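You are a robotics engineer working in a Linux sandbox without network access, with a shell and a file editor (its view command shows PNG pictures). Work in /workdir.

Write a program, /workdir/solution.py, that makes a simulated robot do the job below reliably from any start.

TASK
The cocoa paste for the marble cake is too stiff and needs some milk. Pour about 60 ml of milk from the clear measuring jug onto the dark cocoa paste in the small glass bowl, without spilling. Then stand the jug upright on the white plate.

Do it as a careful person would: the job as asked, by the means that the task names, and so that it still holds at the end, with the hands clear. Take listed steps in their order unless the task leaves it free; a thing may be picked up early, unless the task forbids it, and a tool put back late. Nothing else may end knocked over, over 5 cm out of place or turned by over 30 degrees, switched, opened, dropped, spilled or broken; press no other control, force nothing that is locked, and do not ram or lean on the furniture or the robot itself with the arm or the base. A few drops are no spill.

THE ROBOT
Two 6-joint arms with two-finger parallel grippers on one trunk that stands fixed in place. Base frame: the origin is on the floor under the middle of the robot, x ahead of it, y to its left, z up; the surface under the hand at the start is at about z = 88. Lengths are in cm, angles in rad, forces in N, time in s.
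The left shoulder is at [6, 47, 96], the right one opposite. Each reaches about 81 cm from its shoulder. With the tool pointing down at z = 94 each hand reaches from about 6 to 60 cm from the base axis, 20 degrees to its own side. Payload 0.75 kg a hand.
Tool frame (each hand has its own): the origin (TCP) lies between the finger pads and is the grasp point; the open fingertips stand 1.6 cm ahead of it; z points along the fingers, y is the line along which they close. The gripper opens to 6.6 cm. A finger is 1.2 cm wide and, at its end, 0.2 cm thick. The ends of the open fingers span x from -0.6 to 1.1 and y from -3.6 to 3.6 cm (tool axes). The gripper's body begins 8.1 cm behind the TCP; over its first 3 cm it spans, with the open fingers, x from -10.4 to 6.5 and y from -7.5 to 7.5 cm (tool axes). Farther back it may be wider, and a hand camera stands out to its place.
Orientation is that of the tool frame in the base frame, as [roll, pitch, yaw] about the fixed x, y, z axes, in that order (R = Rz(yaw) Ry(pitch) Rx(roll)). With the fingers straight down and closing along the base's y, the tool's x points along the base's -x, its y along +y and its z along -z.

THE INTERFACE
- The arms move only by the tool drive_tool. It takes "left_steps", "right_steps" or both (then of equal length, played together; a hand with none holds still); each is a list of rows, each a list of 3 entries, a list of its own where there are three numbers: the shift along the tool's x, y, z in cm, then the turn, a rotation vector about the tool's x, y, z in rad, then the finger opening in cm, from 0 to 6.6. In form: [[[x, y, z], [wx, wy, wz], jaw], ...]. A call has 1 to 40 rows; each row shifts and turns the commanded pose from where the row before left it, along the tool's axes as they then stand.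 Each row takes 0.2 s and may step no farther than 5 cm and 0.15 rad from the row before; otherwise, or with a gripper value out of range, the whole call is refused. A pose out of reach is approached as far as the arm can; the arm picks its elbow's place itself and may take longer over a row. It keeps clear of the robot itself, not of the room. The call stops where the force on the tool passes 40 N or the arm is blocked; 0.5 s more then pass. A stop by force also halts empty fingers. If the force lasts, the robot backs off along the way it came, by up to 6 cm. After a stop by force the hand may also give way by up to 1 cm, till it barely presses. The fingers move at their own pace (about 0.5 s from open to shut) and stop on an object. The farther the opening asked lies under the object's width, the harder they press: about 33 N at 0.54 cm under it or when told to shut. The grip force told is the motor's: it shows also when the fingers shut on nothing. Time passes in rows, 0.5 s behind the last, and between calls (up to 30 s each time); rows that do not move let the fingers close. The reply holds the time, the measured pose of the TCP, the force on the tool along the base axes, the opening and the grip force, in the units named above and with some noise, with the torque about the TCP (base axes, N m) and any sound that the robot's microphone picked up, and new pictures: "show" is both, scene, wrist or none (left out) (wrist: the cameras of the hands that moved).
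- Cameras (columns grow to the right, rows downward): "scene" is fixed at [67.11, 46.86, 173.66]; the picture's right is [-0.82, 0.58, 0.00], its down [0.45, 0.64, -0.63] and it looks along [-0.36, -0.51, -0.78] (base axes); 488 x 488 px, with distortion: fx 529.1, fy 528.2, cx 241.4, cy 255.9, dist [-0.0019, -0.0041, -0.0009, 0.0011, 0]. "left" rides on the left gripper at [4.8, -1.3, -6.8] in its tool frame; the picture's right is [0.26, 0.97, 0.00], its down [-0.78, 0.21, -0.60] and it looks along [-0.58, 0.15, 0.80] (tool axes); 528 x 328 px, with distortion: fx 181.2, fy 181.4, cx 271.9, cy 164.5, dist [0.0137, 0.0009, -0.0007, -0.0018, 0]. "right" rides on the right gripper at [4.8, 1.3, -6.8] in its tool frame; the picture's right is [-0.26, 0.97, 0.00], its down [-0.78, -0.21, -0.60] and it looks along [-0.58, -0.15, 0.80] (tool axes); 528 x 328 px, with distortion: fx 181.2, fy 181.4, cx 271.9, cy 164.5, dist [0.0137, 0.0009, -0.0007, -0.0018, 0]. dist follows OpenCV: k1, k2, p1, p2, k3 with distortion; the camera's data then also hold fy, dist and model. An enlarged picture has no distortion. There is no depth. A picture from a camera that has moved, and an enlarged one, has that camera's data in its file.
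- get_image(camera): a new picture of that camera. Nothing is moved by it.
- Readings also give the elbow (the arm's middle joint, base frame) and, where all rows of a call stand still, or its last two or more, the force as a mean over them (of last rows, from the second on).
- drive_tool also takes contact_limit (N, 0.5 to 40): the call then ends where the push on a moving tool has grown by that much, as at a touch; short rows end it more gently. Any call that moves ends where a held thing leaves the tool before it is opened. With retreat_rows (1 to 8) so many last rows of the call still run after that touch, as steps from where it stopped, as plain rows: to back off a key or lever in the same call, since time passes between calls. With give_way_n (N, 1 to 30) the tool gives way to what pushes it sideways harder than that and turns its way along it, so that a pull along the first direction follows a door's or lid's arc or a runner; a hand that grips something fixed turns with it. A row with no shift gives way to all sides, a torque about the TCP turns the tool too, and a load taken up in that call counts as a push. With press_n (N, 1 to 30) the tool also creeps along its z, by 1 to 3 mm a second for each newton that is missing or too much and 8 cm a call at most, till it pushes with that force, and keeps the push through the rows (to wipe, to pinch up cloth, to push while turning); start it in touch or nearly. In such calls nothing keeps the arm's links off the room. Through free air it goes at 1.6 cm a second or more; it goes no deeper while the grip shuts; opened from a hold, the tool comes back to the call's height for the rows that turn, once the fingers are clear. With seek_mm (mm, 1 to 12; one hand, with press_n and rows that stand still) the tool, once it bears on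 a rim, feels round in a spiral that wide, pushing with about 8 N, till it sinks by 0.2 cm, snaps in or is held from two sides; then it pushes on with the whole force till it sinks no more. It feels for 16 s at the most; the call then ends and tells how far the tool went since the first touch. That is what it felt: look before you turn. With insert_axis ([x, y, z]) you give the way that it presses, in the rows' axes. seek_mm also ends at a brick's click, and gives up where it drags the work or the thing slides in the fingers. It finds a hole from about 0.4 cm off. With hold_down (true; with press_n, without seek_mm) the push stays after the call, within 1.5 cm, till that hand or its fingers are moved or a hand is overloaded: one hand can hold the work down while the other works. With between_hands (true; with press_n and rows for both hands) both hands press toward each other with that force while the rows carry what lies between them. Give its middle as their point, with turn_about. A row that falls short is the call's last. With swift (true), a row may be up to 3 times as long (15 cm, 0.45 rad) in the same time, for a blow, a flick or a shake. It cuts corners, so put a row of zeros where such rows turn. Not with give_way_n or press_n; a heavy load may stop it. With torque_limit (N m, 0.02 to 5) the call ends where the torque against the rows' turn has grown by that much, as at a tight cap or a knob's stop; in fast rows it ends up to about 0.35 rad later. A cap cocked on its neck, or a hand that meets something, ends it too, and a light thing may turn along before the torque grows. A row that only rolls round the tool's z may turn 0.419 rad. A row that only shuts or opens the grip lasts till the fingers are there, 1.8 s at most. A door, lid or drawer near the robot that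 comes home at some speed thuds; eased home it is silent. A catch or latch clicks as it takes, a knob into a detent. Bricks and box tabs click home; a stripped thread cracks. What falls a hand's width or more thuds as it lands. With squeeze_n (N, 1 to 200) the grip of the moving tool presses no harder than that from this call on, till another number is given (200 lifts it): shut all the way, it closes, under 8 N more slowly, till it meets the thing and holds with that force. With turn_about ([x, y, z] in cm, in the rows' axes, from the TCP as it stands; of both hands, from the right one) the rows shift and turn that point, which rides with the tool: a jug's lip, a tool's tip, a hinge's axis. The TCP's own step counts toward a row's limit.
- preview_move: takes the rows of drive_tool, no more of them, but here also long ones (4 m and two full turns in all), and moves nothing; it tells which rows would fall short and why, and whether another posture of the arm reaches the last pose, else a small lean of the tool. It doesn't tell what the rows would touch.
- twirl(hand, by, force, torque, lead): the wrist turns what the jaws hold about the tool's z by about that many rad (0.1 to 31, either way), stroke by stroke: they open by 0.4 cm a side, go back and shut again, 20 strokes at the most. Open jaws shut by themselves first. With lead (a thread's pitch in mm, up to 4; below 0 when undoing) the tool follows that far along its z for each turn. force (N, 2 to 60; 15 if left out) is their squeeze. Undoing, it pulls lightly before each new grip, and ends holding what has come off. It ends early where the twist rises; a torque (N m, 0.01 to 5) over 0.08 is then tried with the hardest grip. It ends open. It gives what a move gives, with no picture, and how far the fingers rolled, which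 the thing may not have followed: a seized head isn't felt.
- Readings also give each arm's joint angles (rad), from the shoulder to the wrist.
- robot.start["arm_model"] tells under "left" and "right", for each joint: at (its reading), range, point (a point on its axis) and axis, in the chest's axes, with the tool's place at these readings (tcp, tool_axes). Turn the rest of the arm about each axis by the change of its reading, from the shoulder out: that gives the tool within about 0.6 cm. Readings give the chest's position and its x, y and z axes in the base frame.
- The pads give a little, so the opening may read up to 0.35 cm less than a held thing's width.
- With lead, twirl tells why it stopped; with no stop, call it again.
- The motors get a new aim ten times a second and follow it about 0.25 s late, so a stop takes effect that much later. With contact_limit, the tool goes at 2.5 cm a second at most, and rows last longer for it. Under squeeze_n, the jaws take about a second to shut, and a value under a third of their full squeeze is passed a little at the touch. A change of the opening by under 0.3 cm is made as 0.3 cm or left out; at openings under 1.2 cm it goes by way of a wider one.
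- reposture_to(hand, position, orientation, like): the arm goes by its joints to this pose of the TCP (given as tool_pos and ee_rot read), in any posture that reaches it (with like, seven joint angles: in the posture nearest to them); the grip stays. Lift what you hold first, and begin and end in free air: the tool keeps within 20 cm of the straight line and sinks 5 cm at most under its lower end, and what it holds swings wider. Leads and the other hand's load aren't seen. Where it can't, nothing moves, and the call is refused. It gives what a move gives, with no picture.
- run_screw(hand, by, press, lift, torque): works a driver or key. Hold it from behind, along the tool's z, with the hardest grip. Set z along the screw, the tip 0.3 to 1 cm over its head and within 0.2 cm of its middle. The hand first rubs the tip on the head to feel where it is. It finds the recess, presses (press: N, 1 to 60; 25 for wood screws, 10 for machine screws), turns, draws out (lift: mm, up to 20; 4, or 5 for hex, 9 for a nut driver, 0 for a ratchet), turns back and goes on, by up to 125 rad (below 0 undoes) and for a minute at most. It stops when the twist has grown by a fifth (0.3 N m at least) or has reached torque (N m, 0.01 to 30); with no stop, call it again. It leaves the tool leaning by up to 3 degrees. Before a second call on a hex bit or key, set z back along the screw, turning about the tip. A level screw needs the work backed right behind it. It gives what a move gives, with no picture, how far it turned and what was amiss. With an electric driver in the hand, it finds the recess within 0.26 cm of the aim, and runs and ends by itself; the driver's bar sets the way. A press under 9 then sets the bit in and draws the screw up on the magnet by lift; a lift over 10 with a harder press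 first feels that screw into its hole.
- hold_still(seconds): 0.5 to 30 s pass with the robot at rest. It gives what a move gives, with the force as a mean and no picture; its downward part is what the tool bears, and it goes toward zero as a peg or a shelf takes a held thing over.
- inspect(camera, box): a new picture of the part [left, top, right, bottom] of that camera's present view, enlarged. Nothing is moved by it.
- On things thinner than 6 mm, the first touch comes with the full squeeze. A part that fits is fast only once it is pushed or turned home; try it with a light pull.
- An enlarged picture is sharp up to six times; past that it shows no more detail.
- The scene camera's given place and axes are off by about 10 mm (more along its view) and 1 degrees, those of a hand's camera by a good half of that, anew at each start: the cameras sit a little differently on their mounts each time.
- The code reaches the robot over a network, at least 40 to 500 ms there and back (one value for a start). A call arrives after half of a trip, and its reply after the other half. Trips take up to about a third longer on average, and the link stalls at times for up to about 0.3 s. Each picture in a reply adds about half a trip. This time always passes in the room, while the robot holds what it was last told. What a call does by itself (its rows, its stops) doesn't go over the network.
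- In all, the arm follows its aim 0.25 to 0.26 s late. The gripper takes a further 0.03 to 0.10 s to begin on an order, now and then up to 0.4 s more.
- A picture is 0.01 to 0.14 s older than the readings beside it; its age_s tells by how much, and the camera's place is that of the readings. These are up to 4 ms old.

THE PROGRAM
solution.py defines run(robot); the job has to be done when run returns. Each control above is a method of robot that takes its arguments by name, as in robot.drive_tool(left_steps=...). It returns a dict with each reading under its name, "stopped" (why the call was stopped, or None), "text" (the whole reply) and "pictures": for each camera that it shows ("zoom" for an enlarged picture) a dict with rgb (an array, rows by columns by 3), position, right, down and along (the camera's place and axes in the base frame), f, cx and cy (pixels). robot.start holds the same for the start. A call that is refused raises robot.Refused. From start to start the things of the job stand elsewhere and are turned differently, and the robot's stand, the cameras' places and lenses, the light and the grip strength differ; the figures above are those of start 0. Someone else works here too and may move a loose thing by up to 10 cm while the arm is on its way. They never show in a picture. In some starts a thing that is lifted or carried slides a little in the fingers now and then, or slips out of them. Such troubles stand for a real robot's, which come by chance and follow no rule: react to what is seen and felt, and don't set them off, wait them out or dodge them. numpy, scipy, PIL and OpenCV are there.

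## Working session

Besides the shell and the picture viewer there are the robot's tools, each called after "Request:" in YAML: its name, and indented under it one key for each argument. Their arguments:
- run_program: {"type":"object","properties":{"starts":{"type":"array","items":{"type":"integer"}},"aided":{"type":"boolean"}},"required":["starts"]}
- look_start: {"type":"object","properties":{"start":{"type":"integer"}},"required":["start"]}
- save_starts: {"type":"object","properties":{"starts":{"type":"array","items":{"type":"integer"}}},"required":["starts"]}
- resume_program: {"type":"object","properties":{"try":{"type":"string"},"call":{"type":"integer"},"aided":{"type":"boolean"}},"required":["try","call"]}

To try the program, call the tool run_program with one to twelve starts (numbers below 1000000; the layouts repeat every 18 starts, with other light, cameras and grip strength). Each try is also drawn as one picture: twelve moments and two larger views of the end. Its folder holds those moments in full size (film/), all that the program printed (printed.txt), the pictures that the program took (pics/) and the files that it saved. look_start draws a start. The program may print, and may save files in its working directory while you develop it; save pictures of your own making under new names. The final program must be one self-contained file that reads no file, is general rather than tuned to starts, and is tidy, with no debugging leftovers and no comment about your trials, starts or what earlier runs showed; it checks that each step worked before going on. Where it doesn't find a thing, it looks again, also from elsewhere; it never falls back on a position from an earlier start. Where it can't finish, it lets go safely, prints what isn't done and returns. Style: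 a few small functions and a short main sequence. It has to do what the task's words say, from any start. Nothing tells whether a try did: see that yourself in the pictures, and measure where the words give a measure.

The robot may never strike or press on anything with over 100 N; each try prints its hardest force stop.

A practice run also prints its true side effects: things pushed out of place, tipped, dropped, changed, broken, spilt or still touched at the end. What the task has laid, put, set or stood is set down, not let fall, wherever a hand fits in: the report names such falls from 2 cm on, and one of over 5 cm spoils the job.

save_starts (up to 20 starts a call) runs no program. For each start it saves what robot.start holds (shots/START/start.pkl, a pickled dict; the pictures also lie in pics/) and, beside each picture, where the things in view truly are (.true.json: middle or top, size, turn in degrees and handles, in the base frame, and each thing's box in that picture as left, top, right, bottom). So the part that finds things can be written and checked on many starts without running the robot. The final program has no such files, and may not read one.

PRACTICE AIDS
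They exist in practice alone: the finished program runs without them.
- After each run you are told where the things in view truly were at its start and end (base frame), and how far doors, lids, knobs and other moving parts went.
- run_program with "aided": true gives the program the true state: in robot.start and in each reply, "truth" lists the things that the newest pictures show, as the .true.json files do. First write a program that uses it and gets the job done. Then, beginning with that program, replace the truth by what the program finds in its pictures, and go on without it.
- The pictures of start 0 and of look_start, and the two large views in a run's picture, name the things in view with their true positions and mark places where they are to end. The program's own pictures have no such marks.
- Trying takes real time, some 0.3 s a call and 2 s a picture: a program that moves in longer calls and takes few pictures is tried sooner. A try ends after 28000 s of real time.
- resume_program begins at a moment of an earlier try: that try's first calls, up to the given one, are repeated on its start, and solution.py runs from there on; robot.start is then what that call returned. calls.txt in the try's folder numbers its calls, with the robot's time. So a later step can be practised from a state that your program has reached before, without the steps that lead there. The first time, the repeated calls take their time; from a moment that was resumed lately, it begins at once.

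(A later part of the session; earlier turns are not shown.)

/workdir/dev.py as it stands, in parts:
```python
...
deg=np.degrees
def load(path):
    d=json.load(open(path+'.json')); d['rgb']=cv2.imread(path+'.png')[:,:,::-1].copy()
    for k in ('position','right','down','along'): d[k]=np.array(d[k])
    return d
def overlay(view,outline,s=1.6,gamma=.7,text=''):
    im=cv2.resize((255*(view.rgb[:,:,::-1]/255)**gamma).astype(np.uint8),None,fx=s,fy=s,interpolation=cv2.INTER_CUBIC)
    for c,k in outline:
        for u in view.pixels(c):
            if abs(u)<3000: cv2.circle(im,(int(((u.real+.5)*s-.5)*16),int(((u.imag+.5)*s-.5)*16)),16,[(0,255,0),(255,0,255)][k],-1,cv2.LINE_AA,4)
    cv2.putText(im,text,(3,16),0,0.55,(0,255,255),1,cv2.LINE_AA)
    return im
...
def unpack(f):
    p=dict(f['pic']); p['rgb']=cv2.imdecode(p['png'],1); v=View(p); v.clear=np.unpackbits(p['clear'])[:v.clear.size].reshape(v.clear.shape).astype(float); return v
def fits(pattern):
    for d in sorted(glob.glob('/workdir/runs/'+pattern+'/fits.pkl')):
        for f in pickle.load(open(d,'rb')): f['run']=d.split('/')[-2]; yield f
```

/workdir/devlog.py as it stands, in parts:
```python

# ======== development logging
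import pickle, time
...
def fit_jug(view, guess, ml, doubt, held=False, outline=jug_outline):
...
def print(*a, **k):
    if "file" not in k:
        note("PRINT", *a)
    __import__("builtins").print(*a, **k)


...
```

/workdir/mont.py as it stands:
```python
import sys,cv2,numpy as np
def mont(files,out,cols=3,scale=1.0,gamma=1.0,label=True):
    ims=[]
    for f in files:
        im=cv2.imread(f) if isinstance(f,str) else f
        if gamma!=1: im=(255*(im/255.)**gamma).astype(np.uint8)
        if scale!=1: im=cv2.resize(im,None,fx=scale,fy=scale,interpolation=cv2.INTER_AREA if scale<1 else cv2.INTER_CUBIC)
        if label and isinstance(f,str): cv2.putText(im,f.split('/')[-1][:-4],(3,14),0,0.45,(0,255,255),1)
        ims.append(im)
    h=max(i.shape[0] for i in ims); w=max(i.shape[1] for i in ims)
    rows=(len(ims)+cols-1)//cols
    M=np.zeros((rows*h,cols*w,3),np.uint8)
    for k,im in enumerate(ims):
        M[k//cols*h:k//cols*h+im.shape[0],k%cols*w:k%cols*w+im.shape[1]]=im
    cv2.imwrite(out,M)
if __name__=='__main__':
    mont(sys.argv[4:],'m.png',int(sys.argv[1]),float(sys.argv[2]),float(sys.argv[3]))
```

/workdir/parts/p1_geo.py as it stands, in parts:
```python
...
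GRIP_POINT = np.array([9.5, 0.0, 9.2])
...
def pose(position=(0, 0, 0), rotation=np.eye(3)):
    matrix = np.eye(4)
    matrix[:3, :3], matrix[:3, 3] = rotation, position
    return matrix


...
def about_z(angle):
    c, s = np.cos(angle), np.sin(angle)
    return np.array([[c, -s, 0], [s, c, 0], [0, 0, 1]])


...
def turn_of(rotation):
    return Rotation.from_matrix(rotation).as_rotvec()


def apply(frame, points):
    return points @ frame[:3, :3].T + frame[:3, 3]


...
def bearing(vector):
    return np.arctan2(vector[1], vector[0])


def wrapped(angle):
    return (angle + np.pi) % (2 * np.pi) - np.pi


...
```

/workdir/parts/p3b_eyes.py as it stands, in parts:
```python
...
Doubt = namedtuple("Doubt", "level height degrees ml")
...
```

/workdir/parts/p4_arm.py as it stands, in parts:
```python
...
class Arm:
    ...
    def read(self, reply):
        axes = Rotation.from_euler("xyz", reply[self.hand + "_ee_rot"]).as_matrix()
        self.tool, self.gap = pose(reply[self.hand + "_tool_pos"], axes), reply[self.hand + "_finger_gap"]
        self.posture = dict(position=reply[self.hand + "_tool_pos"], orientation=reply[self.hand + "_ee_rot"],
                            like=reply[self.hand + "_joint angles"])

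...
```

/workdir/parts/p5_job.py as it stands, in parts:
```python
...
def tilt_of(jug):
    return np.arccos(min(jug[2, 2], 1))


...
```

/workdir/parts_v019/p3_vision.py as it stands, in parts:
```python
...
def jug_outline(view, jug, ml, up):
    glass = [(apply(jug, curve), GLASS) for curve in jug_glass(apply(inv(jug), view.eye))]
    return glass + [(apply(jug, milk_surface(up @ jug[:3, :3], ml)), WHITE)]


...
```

View /workdir/m.png

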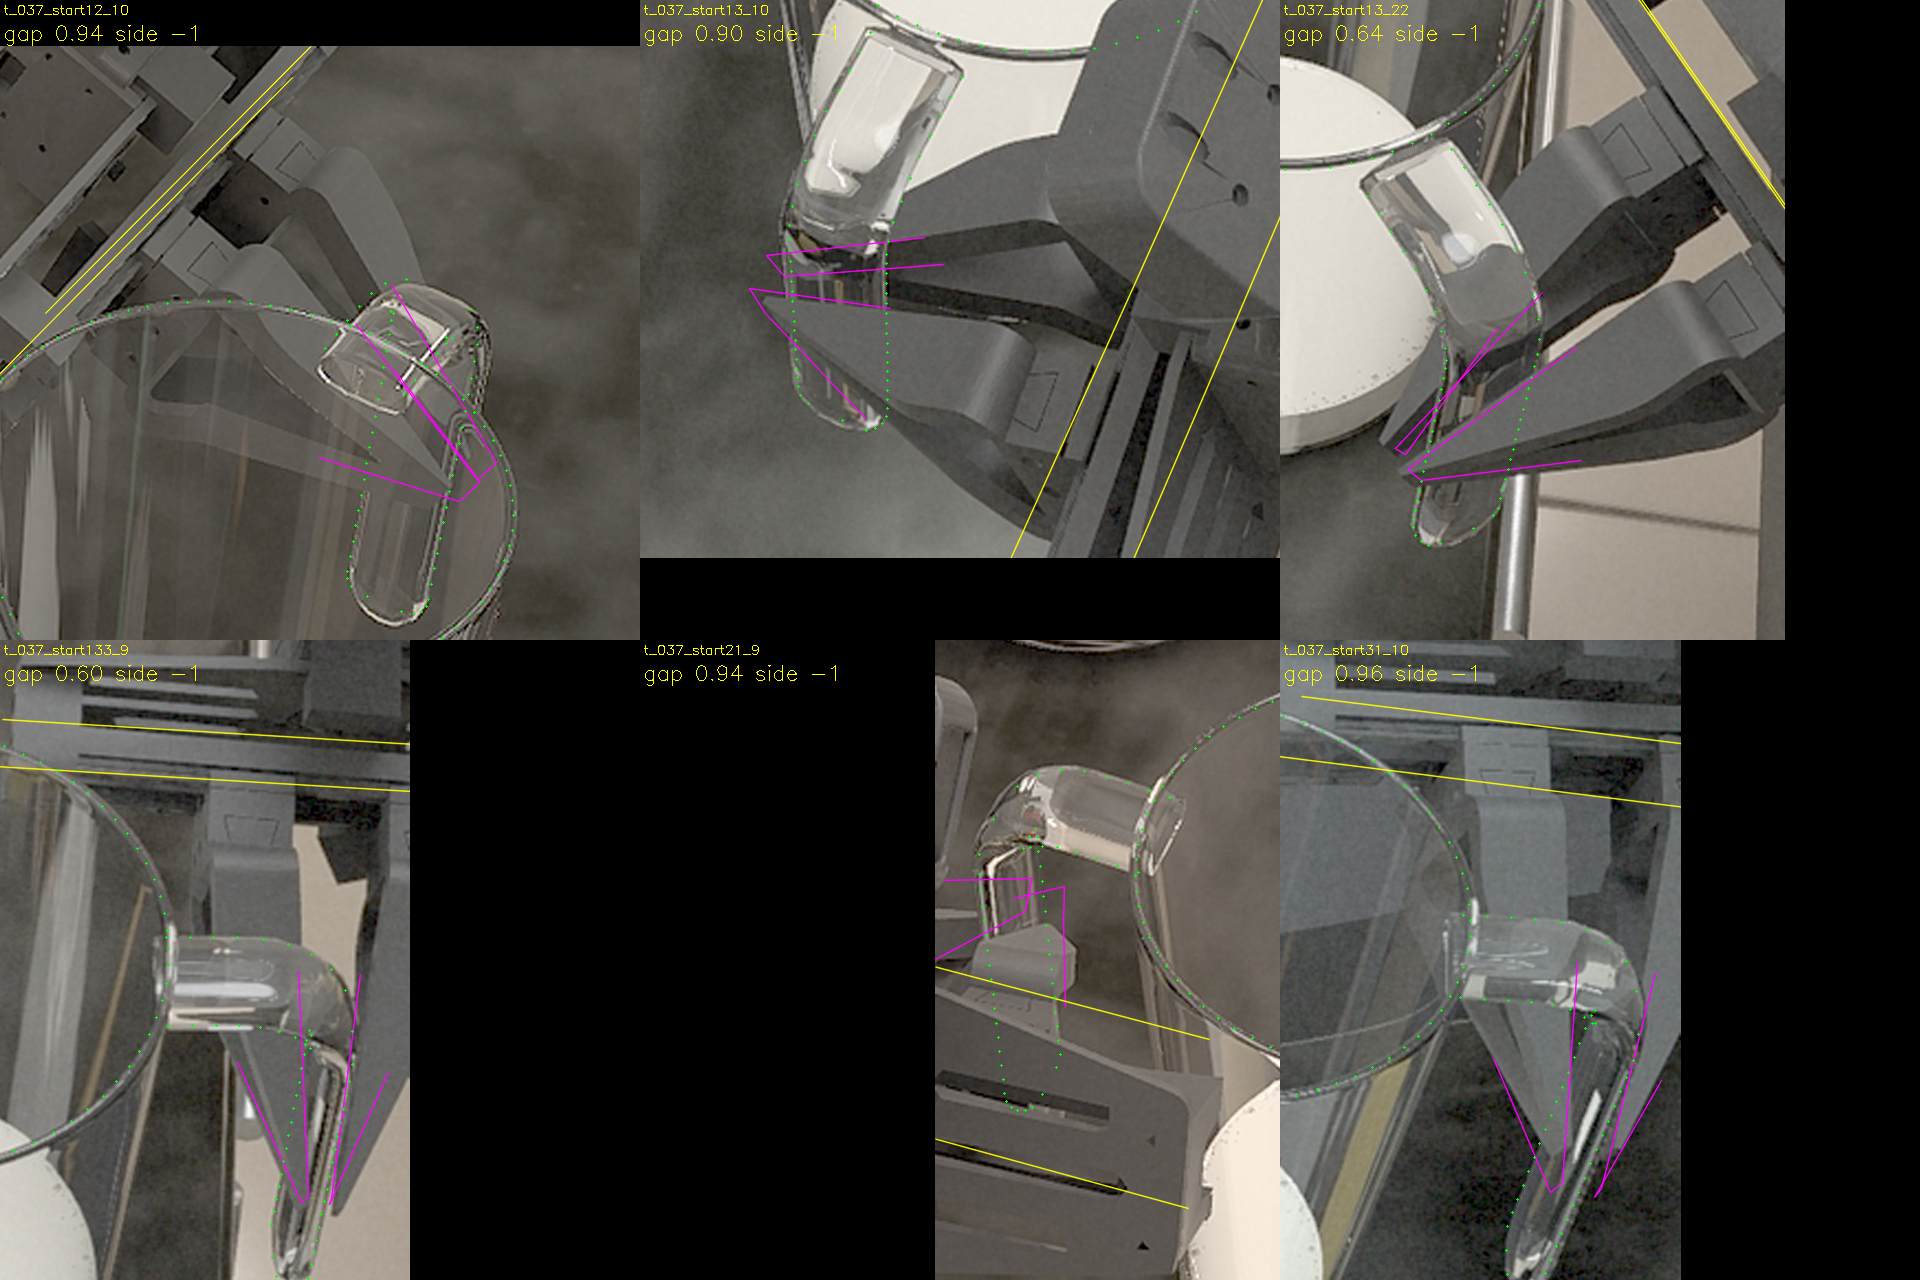

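```bash
cd /workdir; cat > t35.py <<'E'
from dev import *
pat=sys.argv[1]
prev=None; seq=[]
for f in fits(pat):
    w=f["who"][-1]
    if not f.get("truth"): continue
    t=[t for t in f["truth"] if t["name"]=="measuring jug"]
    if w=="aim_at_handle": seq.append(f)
    elif w=="check_grip" and seq and t:
        side=int(np.sign((inv(f["seen"][0])@f["tool"])[1,2]))
        v=unpack(seq[0]); camy=(inv(seq[0]["tool"])@np.r_[v.eye,1])[1]
        hand="left" if camy<0 else "right"
        last=seq[-1]["seen"][0]
        txt=[]
        for s in seq:
            ts=[t for t in s["truth"] if t["name"]=="measuring jug"]
            J=s["seen"][0]; d=inv(last)@J
            ty=ts[0]["yaw"] if ts else np.nan
            txt.append("[y%+.1f fw%+.1f out%+.1f up%+.1f p%+.1f r%+.1f]"%(deg(wrapped(bearing(J[:3,0])-rad(ty)))*side,(apply(d,GRIP_POINT)-GRIP_POINT)[1]*side,(apply(d,GRIP_POINT)-GRIP_POINT)[0],(apply(d,GRIP_POINT)-GRIP_POINT)[2],deg(J[2,1])*side,deg(J[2,0])))
        print(f["run"][4:].ljust(9),hand.ljust(5),"%+d"%side,"BAD " if (hand=="left")==(side<0) else "good","%.2f"%f["gap"]," ".join(txt))
        seq=[]
    elif w in("watch",): seq=[]
E
python t35.py '037*' | sort -k4,5
```

```text
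start350  left  -1 BAD  0.80 [y-0.5 fw+0.5 out-0.2 up+0.4 p+0.7 r-3.2] [y-0.3 fw+0.1 out+0.2 up+0.3 p+1.5 r-3.6] [y-0.1 fw+0.0 out-0.0 up+0.0 p+0.9 r-3.3]
start45   left  -1 BAD  0.83 [y-0.1 fw-0.0 out-1.1 up+0.8 p-0.4 r-1.8] [y-0.6 fw-0.2 out-0.7 up+0.6 p+0.2 r-2.6] [y-1.0 fw-0.1 out-0.1 up+0.0 p+0.4 r-1.4] [y-0.8 fw-0.0 out+0.0 up+0.0 p+0.4 r-1.3]
start12   right +1 BAD  0.86 [y-0.2 fw+0.3 out+0.0 up-0.4 p-0.0 r-0.2] [y-0.6 fw+0.3 out+0.0 up-0.2 p+0.2 r-0.1] [y-0.5 fw-0.0 out+0.0 up+0.0 p+0.2 r+0.1]
start13   left  -1 BAD  0.90 [y+1.0 fw-0.1 out+0.6 up+0.5 p+2.3 r+3.8] [y+2.2 fw-0.4 out-0.1 up+0.6 p+3.4 r+3.7] [y+1.5 fw-0.1 out+0.1 up-0.1 p+3.0 r+5.5] [y+1.1 fw+0.0 out-0.0 up+0.0 p+2.7 r+5.8]
start12   left  -1 BAD  0.94 [y-2.9 fw+0.5 out+0.6 up-0.1 p+1.3 r+0.5] [y-3.9 fw+0.4 out+0.6 up+0.2 p+1.5 r+0.2] [y-4.0 fw+0.1 out-0.0 up+0.0 p+1.3 r+0.7] [y-4.3 fw+0.0 out+0.0 up-0.0 p+1.0 r+0.6]
start21   left  -1 BAD  0.94 [y-1.1 fw-0.2 out+0.2 up-0.1 p-1.2 r-1.1] [y-1.4 fw-0.2 out+0.2 up+0.2 p-1.1 r-1.3] [y-1.3 fw-0.0 out+0.0 up+0.0 p-1.0 r-1.5]
start31   left  -1 BAD  0.96 [y-0.1 fw-0.3 out+0.5 up+0.4 p+2.7 r+3.9] [y+0.7 fw-0.7 out-0.2 up+0.6 p+2.5 r+4.3] [y+0.1 fw-0.2 out+0.1 up+0.3 p+2.6 r+4.6] [y-0.4 fw+0.0 out-0.0 up+0.0 p+2.1 r+6.0]
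start31   left  -1 BAD  0.96 [y-0.4 fw-0.3 out+0.5 up+0.5 p+2.7 r+5.1] [y-0.0 fw-0.5 out-0.3 up+0.6 p+2.0 r+4.9] [y-0.3 fw-0.1 out+0.0 up+0.2 p+1.6 r+6.2] [y-0.5 fw+0.0 out+0.0 up+0.0 p+1.5 r+6.4]
start45   right +1 BAD  0.96 [y-0.3 fw+0.9 out+0.1 up-0.3 p+1.8 r+1.2] [y-0.8 fw+0.6 out-0.0 up-0.3 p+1.7 r+1.0] [y-0.6 fw+0.1 out+0.0 up+0.0 p+1.8 r+1.1] [y-0.5 fw+0.0 out-0.0 up+0.0 p+1.7 r+1.6]
start13   left  +1 good 0.55 [y+0.0 fw+0.0 out-1.0 up+0.1 p-0.2 r-7.1] [y-0.2 fw+0.2 out-0.2 up+0.3 p-0.6 r-6.9] [y-0.4 fw+0.0 out+0.0 up+0.0 p-0.8 r-7.6]
start21   left  +1 good 0.57 [y+0.8 fw-1.0 out-0.3 up-1.3 p-1.0 r-0.5] [y+1.3 fw-0.7 out-0.0 up-0.9 p-0.4 r+0.1] [y+0.2 fw-0.1 out+0.0 up+0.0 p+0.4 r+0.3] [y-0.1 fw-0.0 out+0.0 up+0.0 p+0.4 r+0.2]
start133  right -1 good 0.60 [y+2.5 fw+0.1 out+0.4 up-0.3 p+1.0 r-0.1] [y+1.3 fw-0.2 out+0.3 up-0.3 p+0.7 r-0.1] [y+0.8 fw+0.0 out-0.0 up+0.0 p+1.2 r-0.4]
start12   left  +1 good 0.61 [y+1.2 fw-0.1 out+0.1 up-0.2 p+1.1 r+2.3] [y+1.2 fw-0.0 out-0.2 up+0.0 p+1.0 r+2.6] [y+0.7 fw+0.0 out+0.0 up+0.0 p+1.6 r+2.7]
start12   left  +1 good 0.61 [y+1.4 fw-0.3 out-0.8 up+0.1 p+1.5 r+0.2] [y+1.2 fw-0.3 out-0.6 up+0.2 p+2.1 r-0.6] [y+0.7 fw+0.1 out-0.0 up+0.0 p+2.0 r-0.5] [y+1.1 fw-0.0 out-0.0 up+0.0 p+2.2 r-0.3]
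start31   left  +1 good 0.62 [y-2.5 fw-0.3 out-1.1 up+0.2 p-2.0 r-6.3] [y-2.1 fw-0.1 out-0.2 up+0.1 p-2.2 r-6.6] [y-1.4 fw+0.0 out+0.0 up+0.0 p-3.0 r-7.5]
start31   right -1 good 0.62 [y+0.9 fw+0.1 out+0.2 up-0.1 p-0.2 r-1.8] [y+0.3 fw-0.1 out+0.3 up-0.0 p-0.3 r-1.9] [y+0.8 fw-0.0 out+0.0 up+0.0 p+0.2 r-2.5]
start13   right -1 good 0.64 [y-0.1 fw+0.0 out+0.2 up+0.1 p+0.8 r-1.0] [y-0.2 fw+0.0 out+0.2 up+0.0 p+0.3 r-1.0] [y+0.2 fw+0.0 out-0.0 up-0.0 p+0.4 r-1.3]
start350  left  +1 good 0.66 [y+2.8 fw-0.5 out-0.4 up-0.1 p-0.8 r+1.4] [y+2.7 fw-0.2 out-0.5 up-0.1 p-0.8 r+1.3] [y+2.3 fw-0.0 out-0.0 up+0.0 p-0.6 r+1.8]
start133  left  +1 good 0.82 [y+0.6 fw+0.8 out-0.3 up-0.0 p-2.2 r+0.7] [y-0.1 fw+0.2 out-0.1 up+0.2 p+1.1 r-1.6] [y+0.8 fw-0.0 out+0.0 up+0.0 p+1.3 r-1.6]
start38   right -1 good 0.82 [y-0.4 fw-0.6 out-0.3 up-0.5 p-2.1 r+0.5] [y-1.4 fw-0.5 out-0.2 up-0.3 p-1.1 r+0.0] [y-1.3 fw+0.0 out-0.0 up-0.1 p-1.1 r+0.1] [y-1.5 fw-0.0 out+0.0 up+0.0 p-1.0 r-0.3]
start21   right -1 good 0.83 [y+1.3 fw-0.3 out+0.5 up-0.2 p-1.4 r+4.2] [y+1.4 fw-0.3 out-0.2 up-0.1 p-1.9 r+4.1] [y+0.8 fw-0.0 out-0.0 up+0.0 p-0.8 r+4.7]
```

```bash
cd /workdir; cat > t36.py <<'E'
from dev import *
from multiprocessing import Pool
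pat=sys.argv[1]
jobs=[]; seq=[]
for f in fits(pat):
    w=f["who"][-1]
    if not f.get("truth"): continue
    if w=="aim_at_handle": seq.append(f)
    elif w=="check_grip" and seq:
        jobs.append((f,seq)); seq=[]
    elif w in("watch",): seq=[]
def work(job):
    f,seq=job
    side=int(np.sign((inv(f["seen"][0])@f["tool"])[1,2]))
    v=unpack(seq[0]); camy=(inv(seq[0]["tool"])@np.r_[v.eye,1])[1]
    hand="left" if camy<0 else "right"
    txt=[]
    for s in seq[:3]:
        v=unpack(s); J=s["seen"][0]; out=[]
        for d in (-6,0,6):
            g=J@pose(rotation=about_z(rad(d*side)))
            r=fit_jug(v,g,s["seen"][1],Doubt(1.5,1.5,8,15))
            out.append("%+.1f"%(deg(turn_of(J[:3,:3].T@r.jug[:3,:3])[2])*side))
        txt.append("["+" ".join(out)+"]")
    return " ".join([f["run"][4:].ljust(9),hand.ljust(5),"%+d"%side,"BAD " if (hand=="left")==(side<0) else "good","%.2f"%f["gap"],*txt])
with Pool(4) as p:
    for l in p.map(work,jobs): print(l)
E
nproc; OMP_NUM_THREADS=1 python t36.py '037*' | sort -k4,5
python - <<'E'
import sys; sys.argv=['x']
exec(open('/workdir/dev.py').read())
out=[]
for f in fits("037*"):
    if (f["run"],f["n"]) in [("037_start31",5),("037_start31",7),("037_start31",8),("037_start31",61),("037_start31",62),("037_start31",63)]:
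        print(f["n"],f["who"])
        v=unpack(f); J=f["seen"][0]
        im=overlay(v,jug_outline(v,J,f["seen"][1],J[:3,2]),1.8)
        n="/tmp/u%03d.png"%f["n"]; cv2.imwrite(n,im); out.append(n)
os.system("cd /workdir; python mont.py 2 1 1 "+" ".join(out))
E
```

```text
2
start350  left  -1 BAD  0.80 [-0.9 -1.5 +1.1] [-3.1 +0.0 +2.5] [-2.8 +1.0 +2.0]
start45   left  -1 BAD  0.83 [+0.5 +0.9 +1.4] [-5.8 -0.8 +2.9] [-0.1 -0.1 +2.9]
start12   right +1 BAD  0.86 [-0.1 +1.6 +2.8] [-2.2 -0.3 +3.9] [-3.8 -0.1 +5.8]
start13   left  -1 BAD  0.90 [+0.3 +0.7 +5.0] [-5.3 +1.1 +2.2] [-7.3 -3.4 -2.4]
start12   left  -1 BAD  0.94 [-2.9 -1.3 +0.4] [-6.8 -1.5 +1.1] [-4.6 -2.9 +1.7]
start21   left  -1 BAD  0.94 [-0.6 -0.9 +2.3] [-4.6 +2.0 +3.0] [-1.9 +1.2 +5.3]
start31   left  -1 BAD  0.96 [-2.6 +3.0 +4.5] [-6.0 +1.1 +5.0] [-3.3 -2.4 -1.7]
start31   left  -1 BAD  0.96 [-3.4 +1.8 +5.5] [-8.7 +1.7 +2.8] [-7.1 -2.9 -1.5]
start45   right +1 BAD  0.96 [-4.7 -2.7 -1.6] [-3.3 -1.9 +3.0] [-1.2 +0.7 +2.2]
start13   left  +1 good 0.55 [-4.6 -3.8 +4.5] [-1.6 +1.2 +7.0] [-2.3 +5.6 +8.7]
start21   left  +1 good 0.57 [-1.8 -0.7 +3.5] [-4.8 -0.0 +6.9] [-3.2 -1.0 +2.6]
start133  right -1 good 0.60 [-5.8 -4.9 -4.7] [-3.7 -2.9 +5.6] [-0.8 -1.1 +3.8]
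start12   left  +1 good 0.61 [+1.1 +3.2 +4.0] [+0.3 +0.7 +7.4] [+0.1 +4.5 +5.4]
start12   left  +1 good 0.61 [-1.5 -0.6 +2.7] [+0.4 +2.2 +7.8] [-1.6 +4.0 +8.2]
start31   left  +1 good 0.62 [-5.0 -3.2 +8.3] [-6.9 +2.6 +4.9] [-0.9 +0.1 +1.0]
start31   right -1 good 0.62 [-3.2 -1.2 +0.2] [-2.1 +1.4 +5.9] [+0.2 +1.7 +4.0]
start13   right -1 good 0.64 [-4.0 -1.5 +2.4] [-1.2 +1.1 +5.7] [-0.6 -0.3 +1.9]
start350  left  +1 good 0.66 [+0.1 +0.3 +1.0] [-1.2 +0.4 +5.1] [-0.9 -1.1 +4.3]
start133  left  +1 good 0.82 [-2.4 +0.4 +0.7] [-0.9 +0.9 +5.9] [+0.7 +2.8 +3.8]
start38   right -1 good 0.82 [-1.1 -0.6 -0.3] [-2.7 +2.1 +4.7] [-0.7 +2.0 +5.4]
start21   right -1 good 0.83 [-0.9 +0.8 +2.9] [-1.3 +0.4 +8.1] [-1.4 +0.5 +5.9]
5 ['pick_up', 'approach', 'aim_at_handle']
7 ['pick_up', 'approach', 'aim_at_handle']
8 ['pick_up', 'approach', 'aim_at_handle']
61 ['find', 'sight', 'fit_standing_jug']
62 ['pick_up', 'approach', 'aim_at_handle']
63 ['pick_up', 'approach', 'aim_at_handle']
```

View /workdir/m.png

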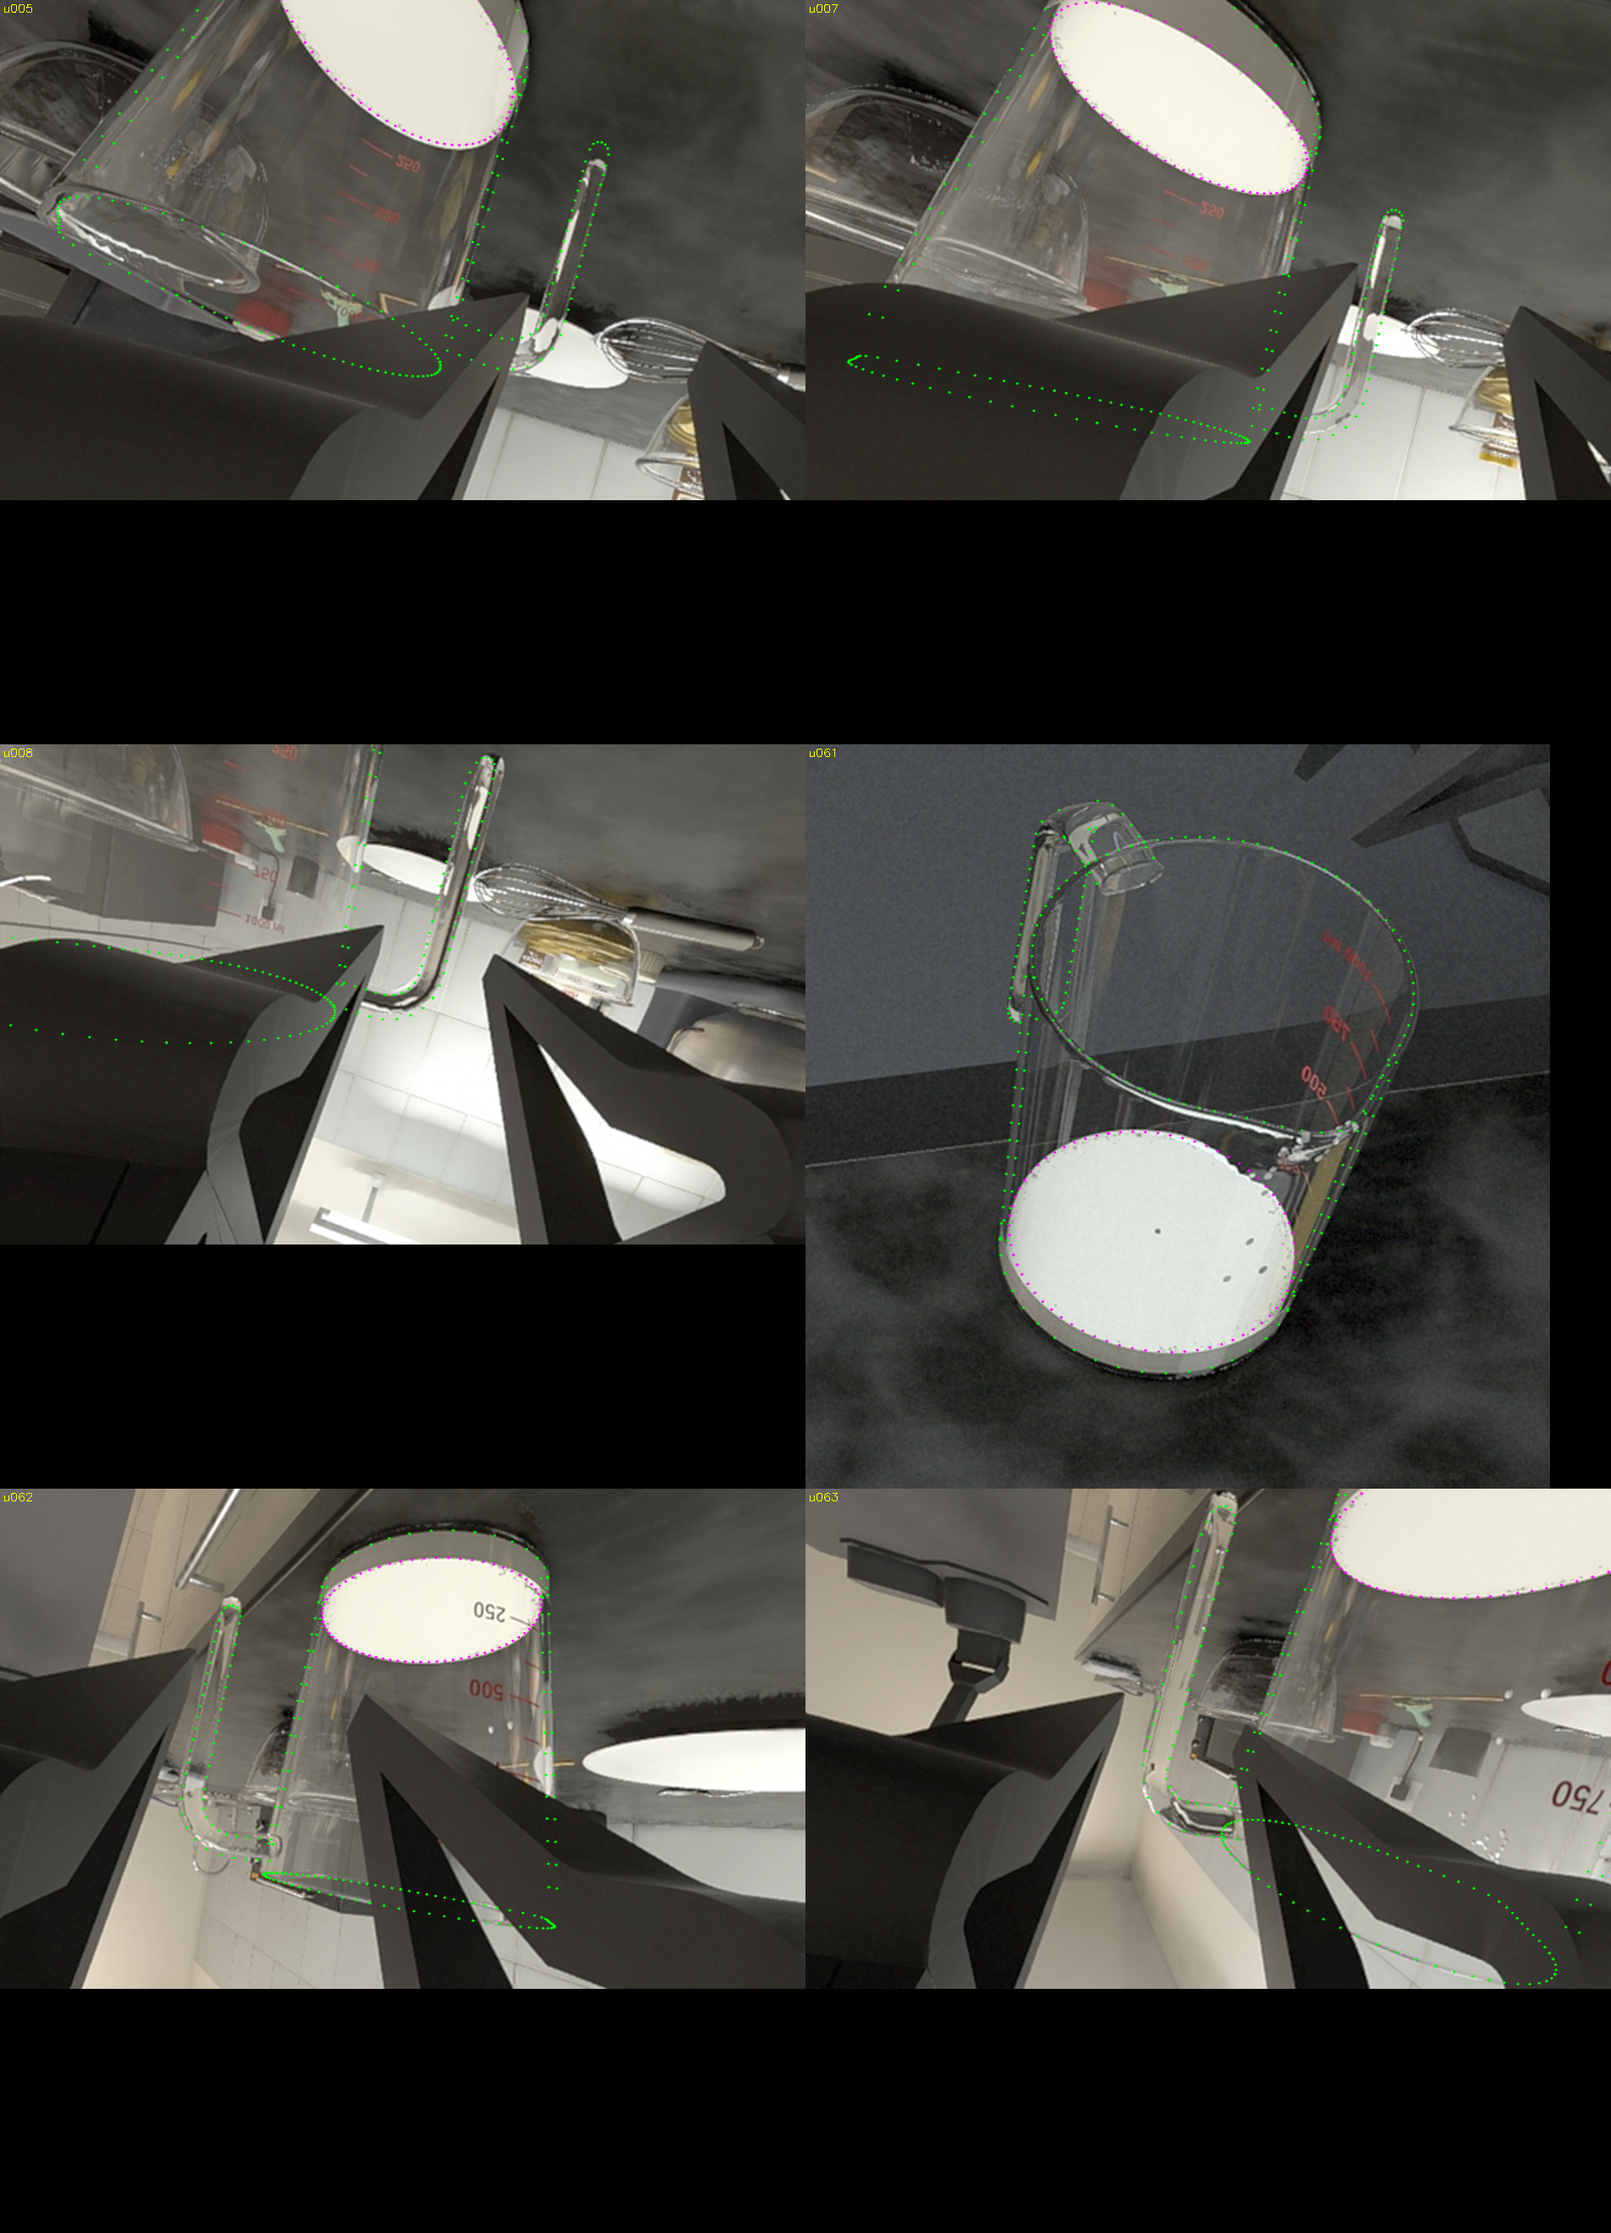

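```bash
cd /workdir; awk '{print substr($0,1,260)}' runs/037_start45/calls.txt | sed -n 1,3p; grep -nE " 1(2[0-9]|3[0-9]|40)\.[0-9]" runs/037_start45/calls.txt | cut -c1-330 | head -40
```

```text
1 1.6 s drive_tool
2 9.6 s drive_tool
3 9.7 s inspect
67:67 123.8 s drive_tool
68:68 124.8 s drive_tool
69:69 125.7 s drive_tool
70:70 125.8 s inspect
71:71 127.3 s drive_tool
72:72 128.5 s drive_tool
73:73 129.5 s drive_tool
74:74 129.6 s inspect
75:75 131.6 s drive_tool
76:76 133.3 s drive_tool
77:77 134.3 s drive_tool
78:78 136.1 s drive_tool
79:79 137.5 s drive_tool
80:80 138.5 s drive_tool
81:81 140.3 s drive_tool
82:82 140.4 s inspect
83:83 140.6 s inspect
```

```bash
cd /workdir; cat > t37.py <<'E'
from dev import *
# the jug's true pose in the read tool, for each sighting of the held jug
last=None
for f in fits(sys.argv[1]):
    w=f["who"][-1]
    if w=="check_grip":
        print(); print(f["run"],"n",f["n"],"gap",f["gap"],end=": "); continue
    if w!="watch" or not f.get("truth"): continue
    H=inv(f["tool"])@f["seen"][0]; J=inv(H)
    side=np.sign(J[1,2])
    tip=J[:3,3]
    print("(t%2.0f p%2.0f y%+2.0f g%.2f)"%(deg(tilt_of(f["seen"][0])),deg(-np.arcsin(H[2,2])),deg(wrapped(bearing(J[:3,1])-np.pi/2*(1+side)))*side,f["gap"]),end="")
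E
python t37.py '037*' | fold -w 230
```

```text
037_start12 n 10 gap 0.94: (t 4 p27 y-2 g0.94)(t 0 p27 y-2 g0.94)
037_start12 n 22 gap 0.61: (t 5 p22 y+1 g0.61)(t 0 p22 y+2 g0.61)
037_start12 n 34 gap 0.86: (t 6 p26 y+1 g0.86)(t40 p27 y+2 g0.86)(t61 p28 y+3 g0.86)(t66 p27 y+3 g0.86)(t66 p27 y+3 g0.86)(t67 p28 y+3 g0.86)(t69 p27 y+3 g0.86)(t71 p27 y+3 g0.86)(t74 p27 y+3 g0.86)(t75 p27 y+3 g0.86)(t77 p27 y+3 
g0.86)(t75 p26 y+2 g0.86)(t76 p26 y+2 g0.86)(t76 p26 y+2 g0.86)(t77 p26 y+2 g0.86)(t72 p27 y+2 g0.86)(t 4 p26 y+1 g0.86)(t 1 p26 y+1 g0.86)
037_start12 n 67 gap 0.61: (t 1 p25 y-1 g0.61)(t 1 p25 y-1 g0.61)
037_start13 n 10 gap 0.9: (t 3 p22 y+5 g0.90)(t 0 p23 y+6 g0.90)
037_start13 n 22 gap 0.64: (t 7 p22 y+1 g0.64)(t40 p22 y+2 g0.64)(t57 p22 y+1 g0.64)(t61 p22 y+1 g0.64)(t63 p22 y+1 g0.64)(t65 p22 y+1 g0.64)(t67 p22 y+1 g0.64)(t69 p22 y+1 g0.64)(t71 p22 y+1 g0.64)(t73 p22 y+1 g0.64)(t74 p22 y+1 
g0.64)(t75 p22 y+1 g0.64)(t69 p22 y+1 g0.64)(t 8 p18 y+3 g0.49)(t 0 p19 y+3 g0.49)
037_start13 n 51 gap 0.55: (t 7 p24 y-5 g0.41)(t11 p18 y-2 g0.41)(t11 p18 y-2 g0.41)(t 1 p19 y-2 g0.41)
037_start133 n 9 gap 0.6: (t 3 p23 y-2 g0.57)(t 3 p24 y-4 g0.57)(t 3 p23 y-2 g0.57)(t47 p 6 y-1 g0.57)(t 3 p 7 y-2 g0.50)(t42 p 8 y-1 g0.50)(t60 p 9 y-1 g0.50)(t62 p 9 y-1 g0.50)(t65 p 9 y-1 g0.50)(t67 p 9 y-1 g0.50)(t69 p 9 y-1 g
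0.50)(t71 p 9 y-1 g0.50)(t73 p 9 y-1 g0.50)(t75 p10 y-1 g0.50)(t76 p10 y-1 g0.50)(t76 p10 y-1 g0.50)(t76 p 9 y-1 g0.50)(t71 p 9 y-1 g0.50)(t 4 p 1 y-10 g0.28)(t 0 p 1 y-13 g0.28)(t 0 p 1 y-13 g0.28)(t 0 p 1 y+3 g0.28)
037_start133 n 49 gap 0.82: (t 1 p24 y+2 g0.60)(t 5 p20 y+6 g0.60)(t 1 p24 y+2 g0.60)(t 5 p15 y+3 g0.60)
037_start21 n 9 gap 0.94: (t 3 p25 y-3 g0.94)(t 3 p25 y-3 g0.94)(t 3 p25 y-3 g0.94)(t 1 p25 y-3 g0.94)
037_start21 n 23 gap 0.83: (t 3 p23 y+6 g0.85)(t40 p21 y+5 g0.85)(t40 p21 y+5 g0.85)(t40 p22 y+5 g0.85)(t56 p22 y+4 g0.85)(t60 p22 y+4 g0.83)(t62 p22 y+4 g0.83)(t63 p22 y+4 g0.83)(t65 p21 y+4 g0.83)(t67 p21 y+4 g0.83)(t66 p21 y+2 
g0.83)(t68 p20 y+2 g0.83)(t70 p20 y+2 g0.83)(t71 p22 y+4 g0.83)(t72 p22 y+4 g0.83)(t73 p22 y+4 g0.83)(t69 p22 y+4 g0.83)(t 6 p20 y+6 g0.57)(t 1 p20 y+6 g0.57)
037_start21 n 57 gap 0.57: (t 8 p28 y-4 g0.83)(t 8 p29 y-5 g0.83)(t 8 p28 y-4 g0.83)(t 1 p29 y-6 g0.83)
037_start31 n 10 gap 0.96: 
037_start31 n 20 gap 0.96: (t 3 p22 y+0 g0.96)(t 1 p22 y+1 g0.96)
037_start31 n 32 gap 0.62: (t 6 p23 y+0 g0.62)(t42 p23 y+0 g0.62)(t57 p22 y+1 g0.62)(t60 p22 y+1 g0.62)(t62 p22 y+1 g0.62)(t63 p23 y+1 g0.62)(t65 p23 y+1 g0.62)(t67 p22 y+1 g0.62)(t70 p22 y+1 g0.62)(t72 p23 y+1 g0.62)(t73 p23 y+1 
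g0.62)(t73 p23 y+1 g0.62)(t74 p23 y+1 g0.62)(t66 p22 y+1 g0.60)(t 5 p23 y+1 g0.62)(t 5 p23 y-5 g0.62)(t 5 p23 y-5 g0.62)(t 1 p24 y-2 g0.62)
037_start31 n 64 gap 0.62: (t11 p26 y-2 g0.62)(t 1 p26 y-3 g0.62)
037_start350 n 9 gap 0.8: (t 5 p21 y+0 g0.45)(t10 p16 y-4 g0.45)(t 5 p21 y+0 g0.45)(t42 p10 y+1 g0.45)(t 7 p11 y+1 g0.45)(t39 p10 y+1 g0.45)(t58 p10 y+0 g0.45)(t62 p10 y+0 g0.45)(t63 p10 y+0 g0.45)(t64 p10 y+0 g0.45)(t66 p10 y-0 g
0.45)(t68 p10 y-0 g0.45)(t71 p10 y-0 g0.45)(t72 p10 y-0 g0.45)(t73 p10 y-0 g0.45)(t74 p11 y-1 g0.45)(t74 p10 y-1 g0.45)(t68 p10 y-1 g0.45)(t 6 p 9 y+2 g0.38)(t 0 p 9 y+1 g0.38)
037_start350 n 45 gap 0.66: (t 2 p24 y+2 g0.63)(t 1 p23 y+2 g0.63)
037_start38 n 10 gap 0.82: (t11 p16 y+2 g0.65)(t41 p15 y+2 g0.62)(t 3 p18 y-1 g0.58)(t40 p18 y+1 g0.58)(t60 p19 y+1 g0.58)(t62 p19 y+1 g0.58)(t65 p19 y+1 g0.58)(t65 p19 y+1 g0.58)(t67 p19 y+1 g0.58)(t70 p19 y+1 g0.58)(t72 p19 y+1 
g0.58)(t74 p19 y+1 g0.58)(t75 p19 y+1 g0.58)(t76 p19 y+1 g0.58)(t71 p19 y+1 g0.58)(t 2 p14 y-2 g0.48)(t 1 p14 y-2 g0.48)
037_start45 n 10 gap 0.83: (t 4 p27 y-5 g0.78)(t 0 p26 y-5 g0.78)
037_start45 n 25 gap 0.96: (t 3 p26 y-3 g0.96)(t38 p25 y-4 g0.96)(t58 p26 y-5 g0.96)(t62 p26 y-6 g0.95)(t63 p26 y-6 g0.95)(t65 p26 y-6 g0.95)(t67 p26 y-5 g0.95)(t69 p26 y-5 g0.95)(t71 p26 y-5 g0.95)(t73 p26 y-5 g0.95)(t74 p26 y-5 
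g0.95)(t69 p26 y-5 g0.95)
```

```bash
cd /workdir; cp solution.py /tmp/sol_dev037.py; cat > solution.py <<'E'
def run(robot):
    s=robot.start
    print(s["time"],s["right_tool_pos"],s["right_ee_rot"])
    r=robot.get_image(camera="scene")
    print([(t["centre"],t["yaw"]) for t in r["truth"] if t["name"]=="measuring jug"])
    robot.get_image(camera="right")
E
```

```text
(no output)
```

Request:
resume_program:
  try: "037_start45"
  call: 75
  aided: true

```text
start 45: the program ran to its end; ended at 132 s after 2 calls; force stops 0; side effects: jug is still touched; picture: runs/038_start45/film.png
truly, at the start (base frame, cm): measuring jug middle [44.3, 11.1, 95.2], turned 92.0 degrees; small glass bowl middle [42.7, -14.7, 92.5], turned -102.0 degrees; side plate middle [64.0, 16.0, 89.0], turned -90.0 degrees
truly, at the end (base frame, cm): measuring jug middle [35.4, 15.9, 95.2], turned -14.0 degrees; small glass bowl middle [42.7, -14.7, 92.5], turned -102.0 degrees; side plate middle [64.0, 16.0, 89.0], turned -90.0 degrees; baking cupboard drawer middle [48.6, 0.0, 75.8], slid to 0.0 (shut 0.0, open 47.5); whisk middle [53.5, 36.0, 90.7], turned -87.0 degrees; bamboo skewer middle [65.7, -7.5, 88.2], turned -90.0 degrees; kitchen scale tare button middle [41.6, 74.2, 89.9], slid to -0.0 (shut 0.0, open 0.2); large glass bowl middle [68.0, 40.0, 93.2], turned -90.0 degrees; teaspoon middle [80.0, 10.0, 88.7], turned -90.0 degrees; kitchen scale middle [50.0, 80.0, 88.9], turned -88.0 degrees
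truly, parts that move: kitchen scale tare button slides from 0 (shut) to 2 (open) mm: -0 at the start, -0 to -0 on the way, -0 at the end; baking cupboard drawer slides from 0 (shut) to 475 (open) mm: 0 at the start, 0 to 0 on the way, 0 at the end
131.6 [42.14, 11.43, 101.58] [-3.138, 1.206, -1.894]
[([35.4, 15.9, 95.2], -14.0)]
```

```bash
cd /workdir
cat > t38.py <<'E'
import re,glob,sys,pickle,numpy as np
from dev import *
rows=[]
for d in sorted(glob.glob("runs/0[12][0-9]_*/fits.pkl")+glob.glob("runs/03[0-9]_*/fits.pkl")):
    run=d.split("/")[1]
    if "SLID" in open(d.replace("fits.pkl","solution.py")).read().split("development logging")[-1] or int(run[:3]) in (25,26,27,28,29,30,31): continue
    cur=None
    for f in pickle.load(open(d,"rb")):
        w=f["who"][-1]
        if w in("aim_at_handle","align"): cur=None
        if w=="watch" and f.get("tool") is not None:
            if f["seen"][2]<0.6: continue
            H=inv(f["tool"])@f["seen"][0]
            if cur is None: cur=[run,[],[]]; rows.append(cur)
            cur[1].append(deg(-np.arcsin(H[2,2]))); cur[2].append(f["gap"])
print(len(rows))
for lo,hi in ((0,.55),(.55,.7),(.7,.8),(.8,.9),(.9,2)):
    s=[r for r in rows if lo<=r[2][0]<hi and len(r[1])>6]
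    print(lo,hi,len(s),"pitch first",np.round(np.mean([r[1][0] for r in s]),1) if s else "", "change", sorted(int(round(r[1][-1]-r[1][0])) for r in s))
for r in rows:
    if abs(np.array(r[1])-24).max()>7 or min(r[2])<0.45: print(r[0],np.round(r[1]).astype(int),r[2][0],r[2][-1])
E
python t38.py
```

```text
145
0 0.55 1 pitch first 16.4 change [-8]
0.55 0.7 9 pitch first 20.4 change [-9, -6, -5, -3, -2, -1, 0, 1, 1]
0.7 0.8 1 pitch first 26.0 change [-1]
0.8 0.9 23 pitch first 25.0 change [-6, -4, -3, -3, -2, -2, -1, -1, -1, 0, 0, 0, 1, 1, 1, 1, 2, 2, 2, 3, 4, 4, 6]
0.9 2 19 pitch first 24.5 change [-7, -4, -1, -1, -1, 0, 0, 0, 0, 0, 0, 1, 1, 1, 1, 1, 2, 3, 3]
016_start132 [19 19 19 20 20 20 20 20 20 20 20 15 15] 0.8 0.61
016_start133 [12 13 13 13 13 13 13 13 13 13 13 13  8  6] 0.62 0.45
019_start211 [14 11 13 13] 0.86 0.85
019_start212 [16 15 15] 0.51 0.51
019_start214 [29 29 29 32] 0.8 0.82
019_start217 [18 17 17 17 17 17 17 17 18 17 18 18 18 19 19] 0.91 0.83
024_start38 [14] 0.62 0.62
024_start38 [6 6 6] 0.62 0.62
024_start38 [ 9  7  8  8  7  8  8  8  8  8  8  8  8  8  8 11  9] 0.96 0.96
037_start13 [18 18 19] 0.41 0.41
037_start133 [ 6  7  8  9  9  9  9  9  9  9 10 10 10  9  9  1  1  1  1] 0.57 0.28
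037_start133 [15] 0.6 0.6
037_start350 [16 10 11 10 10 10 10 10 10 10 10 10 10 11 10 10  9  9] 0.45 0.38
037_start38 [16 15 18 18 19 19 19 19 19 19 19 19 19 19 19 14 14] 0.65 0.48
```

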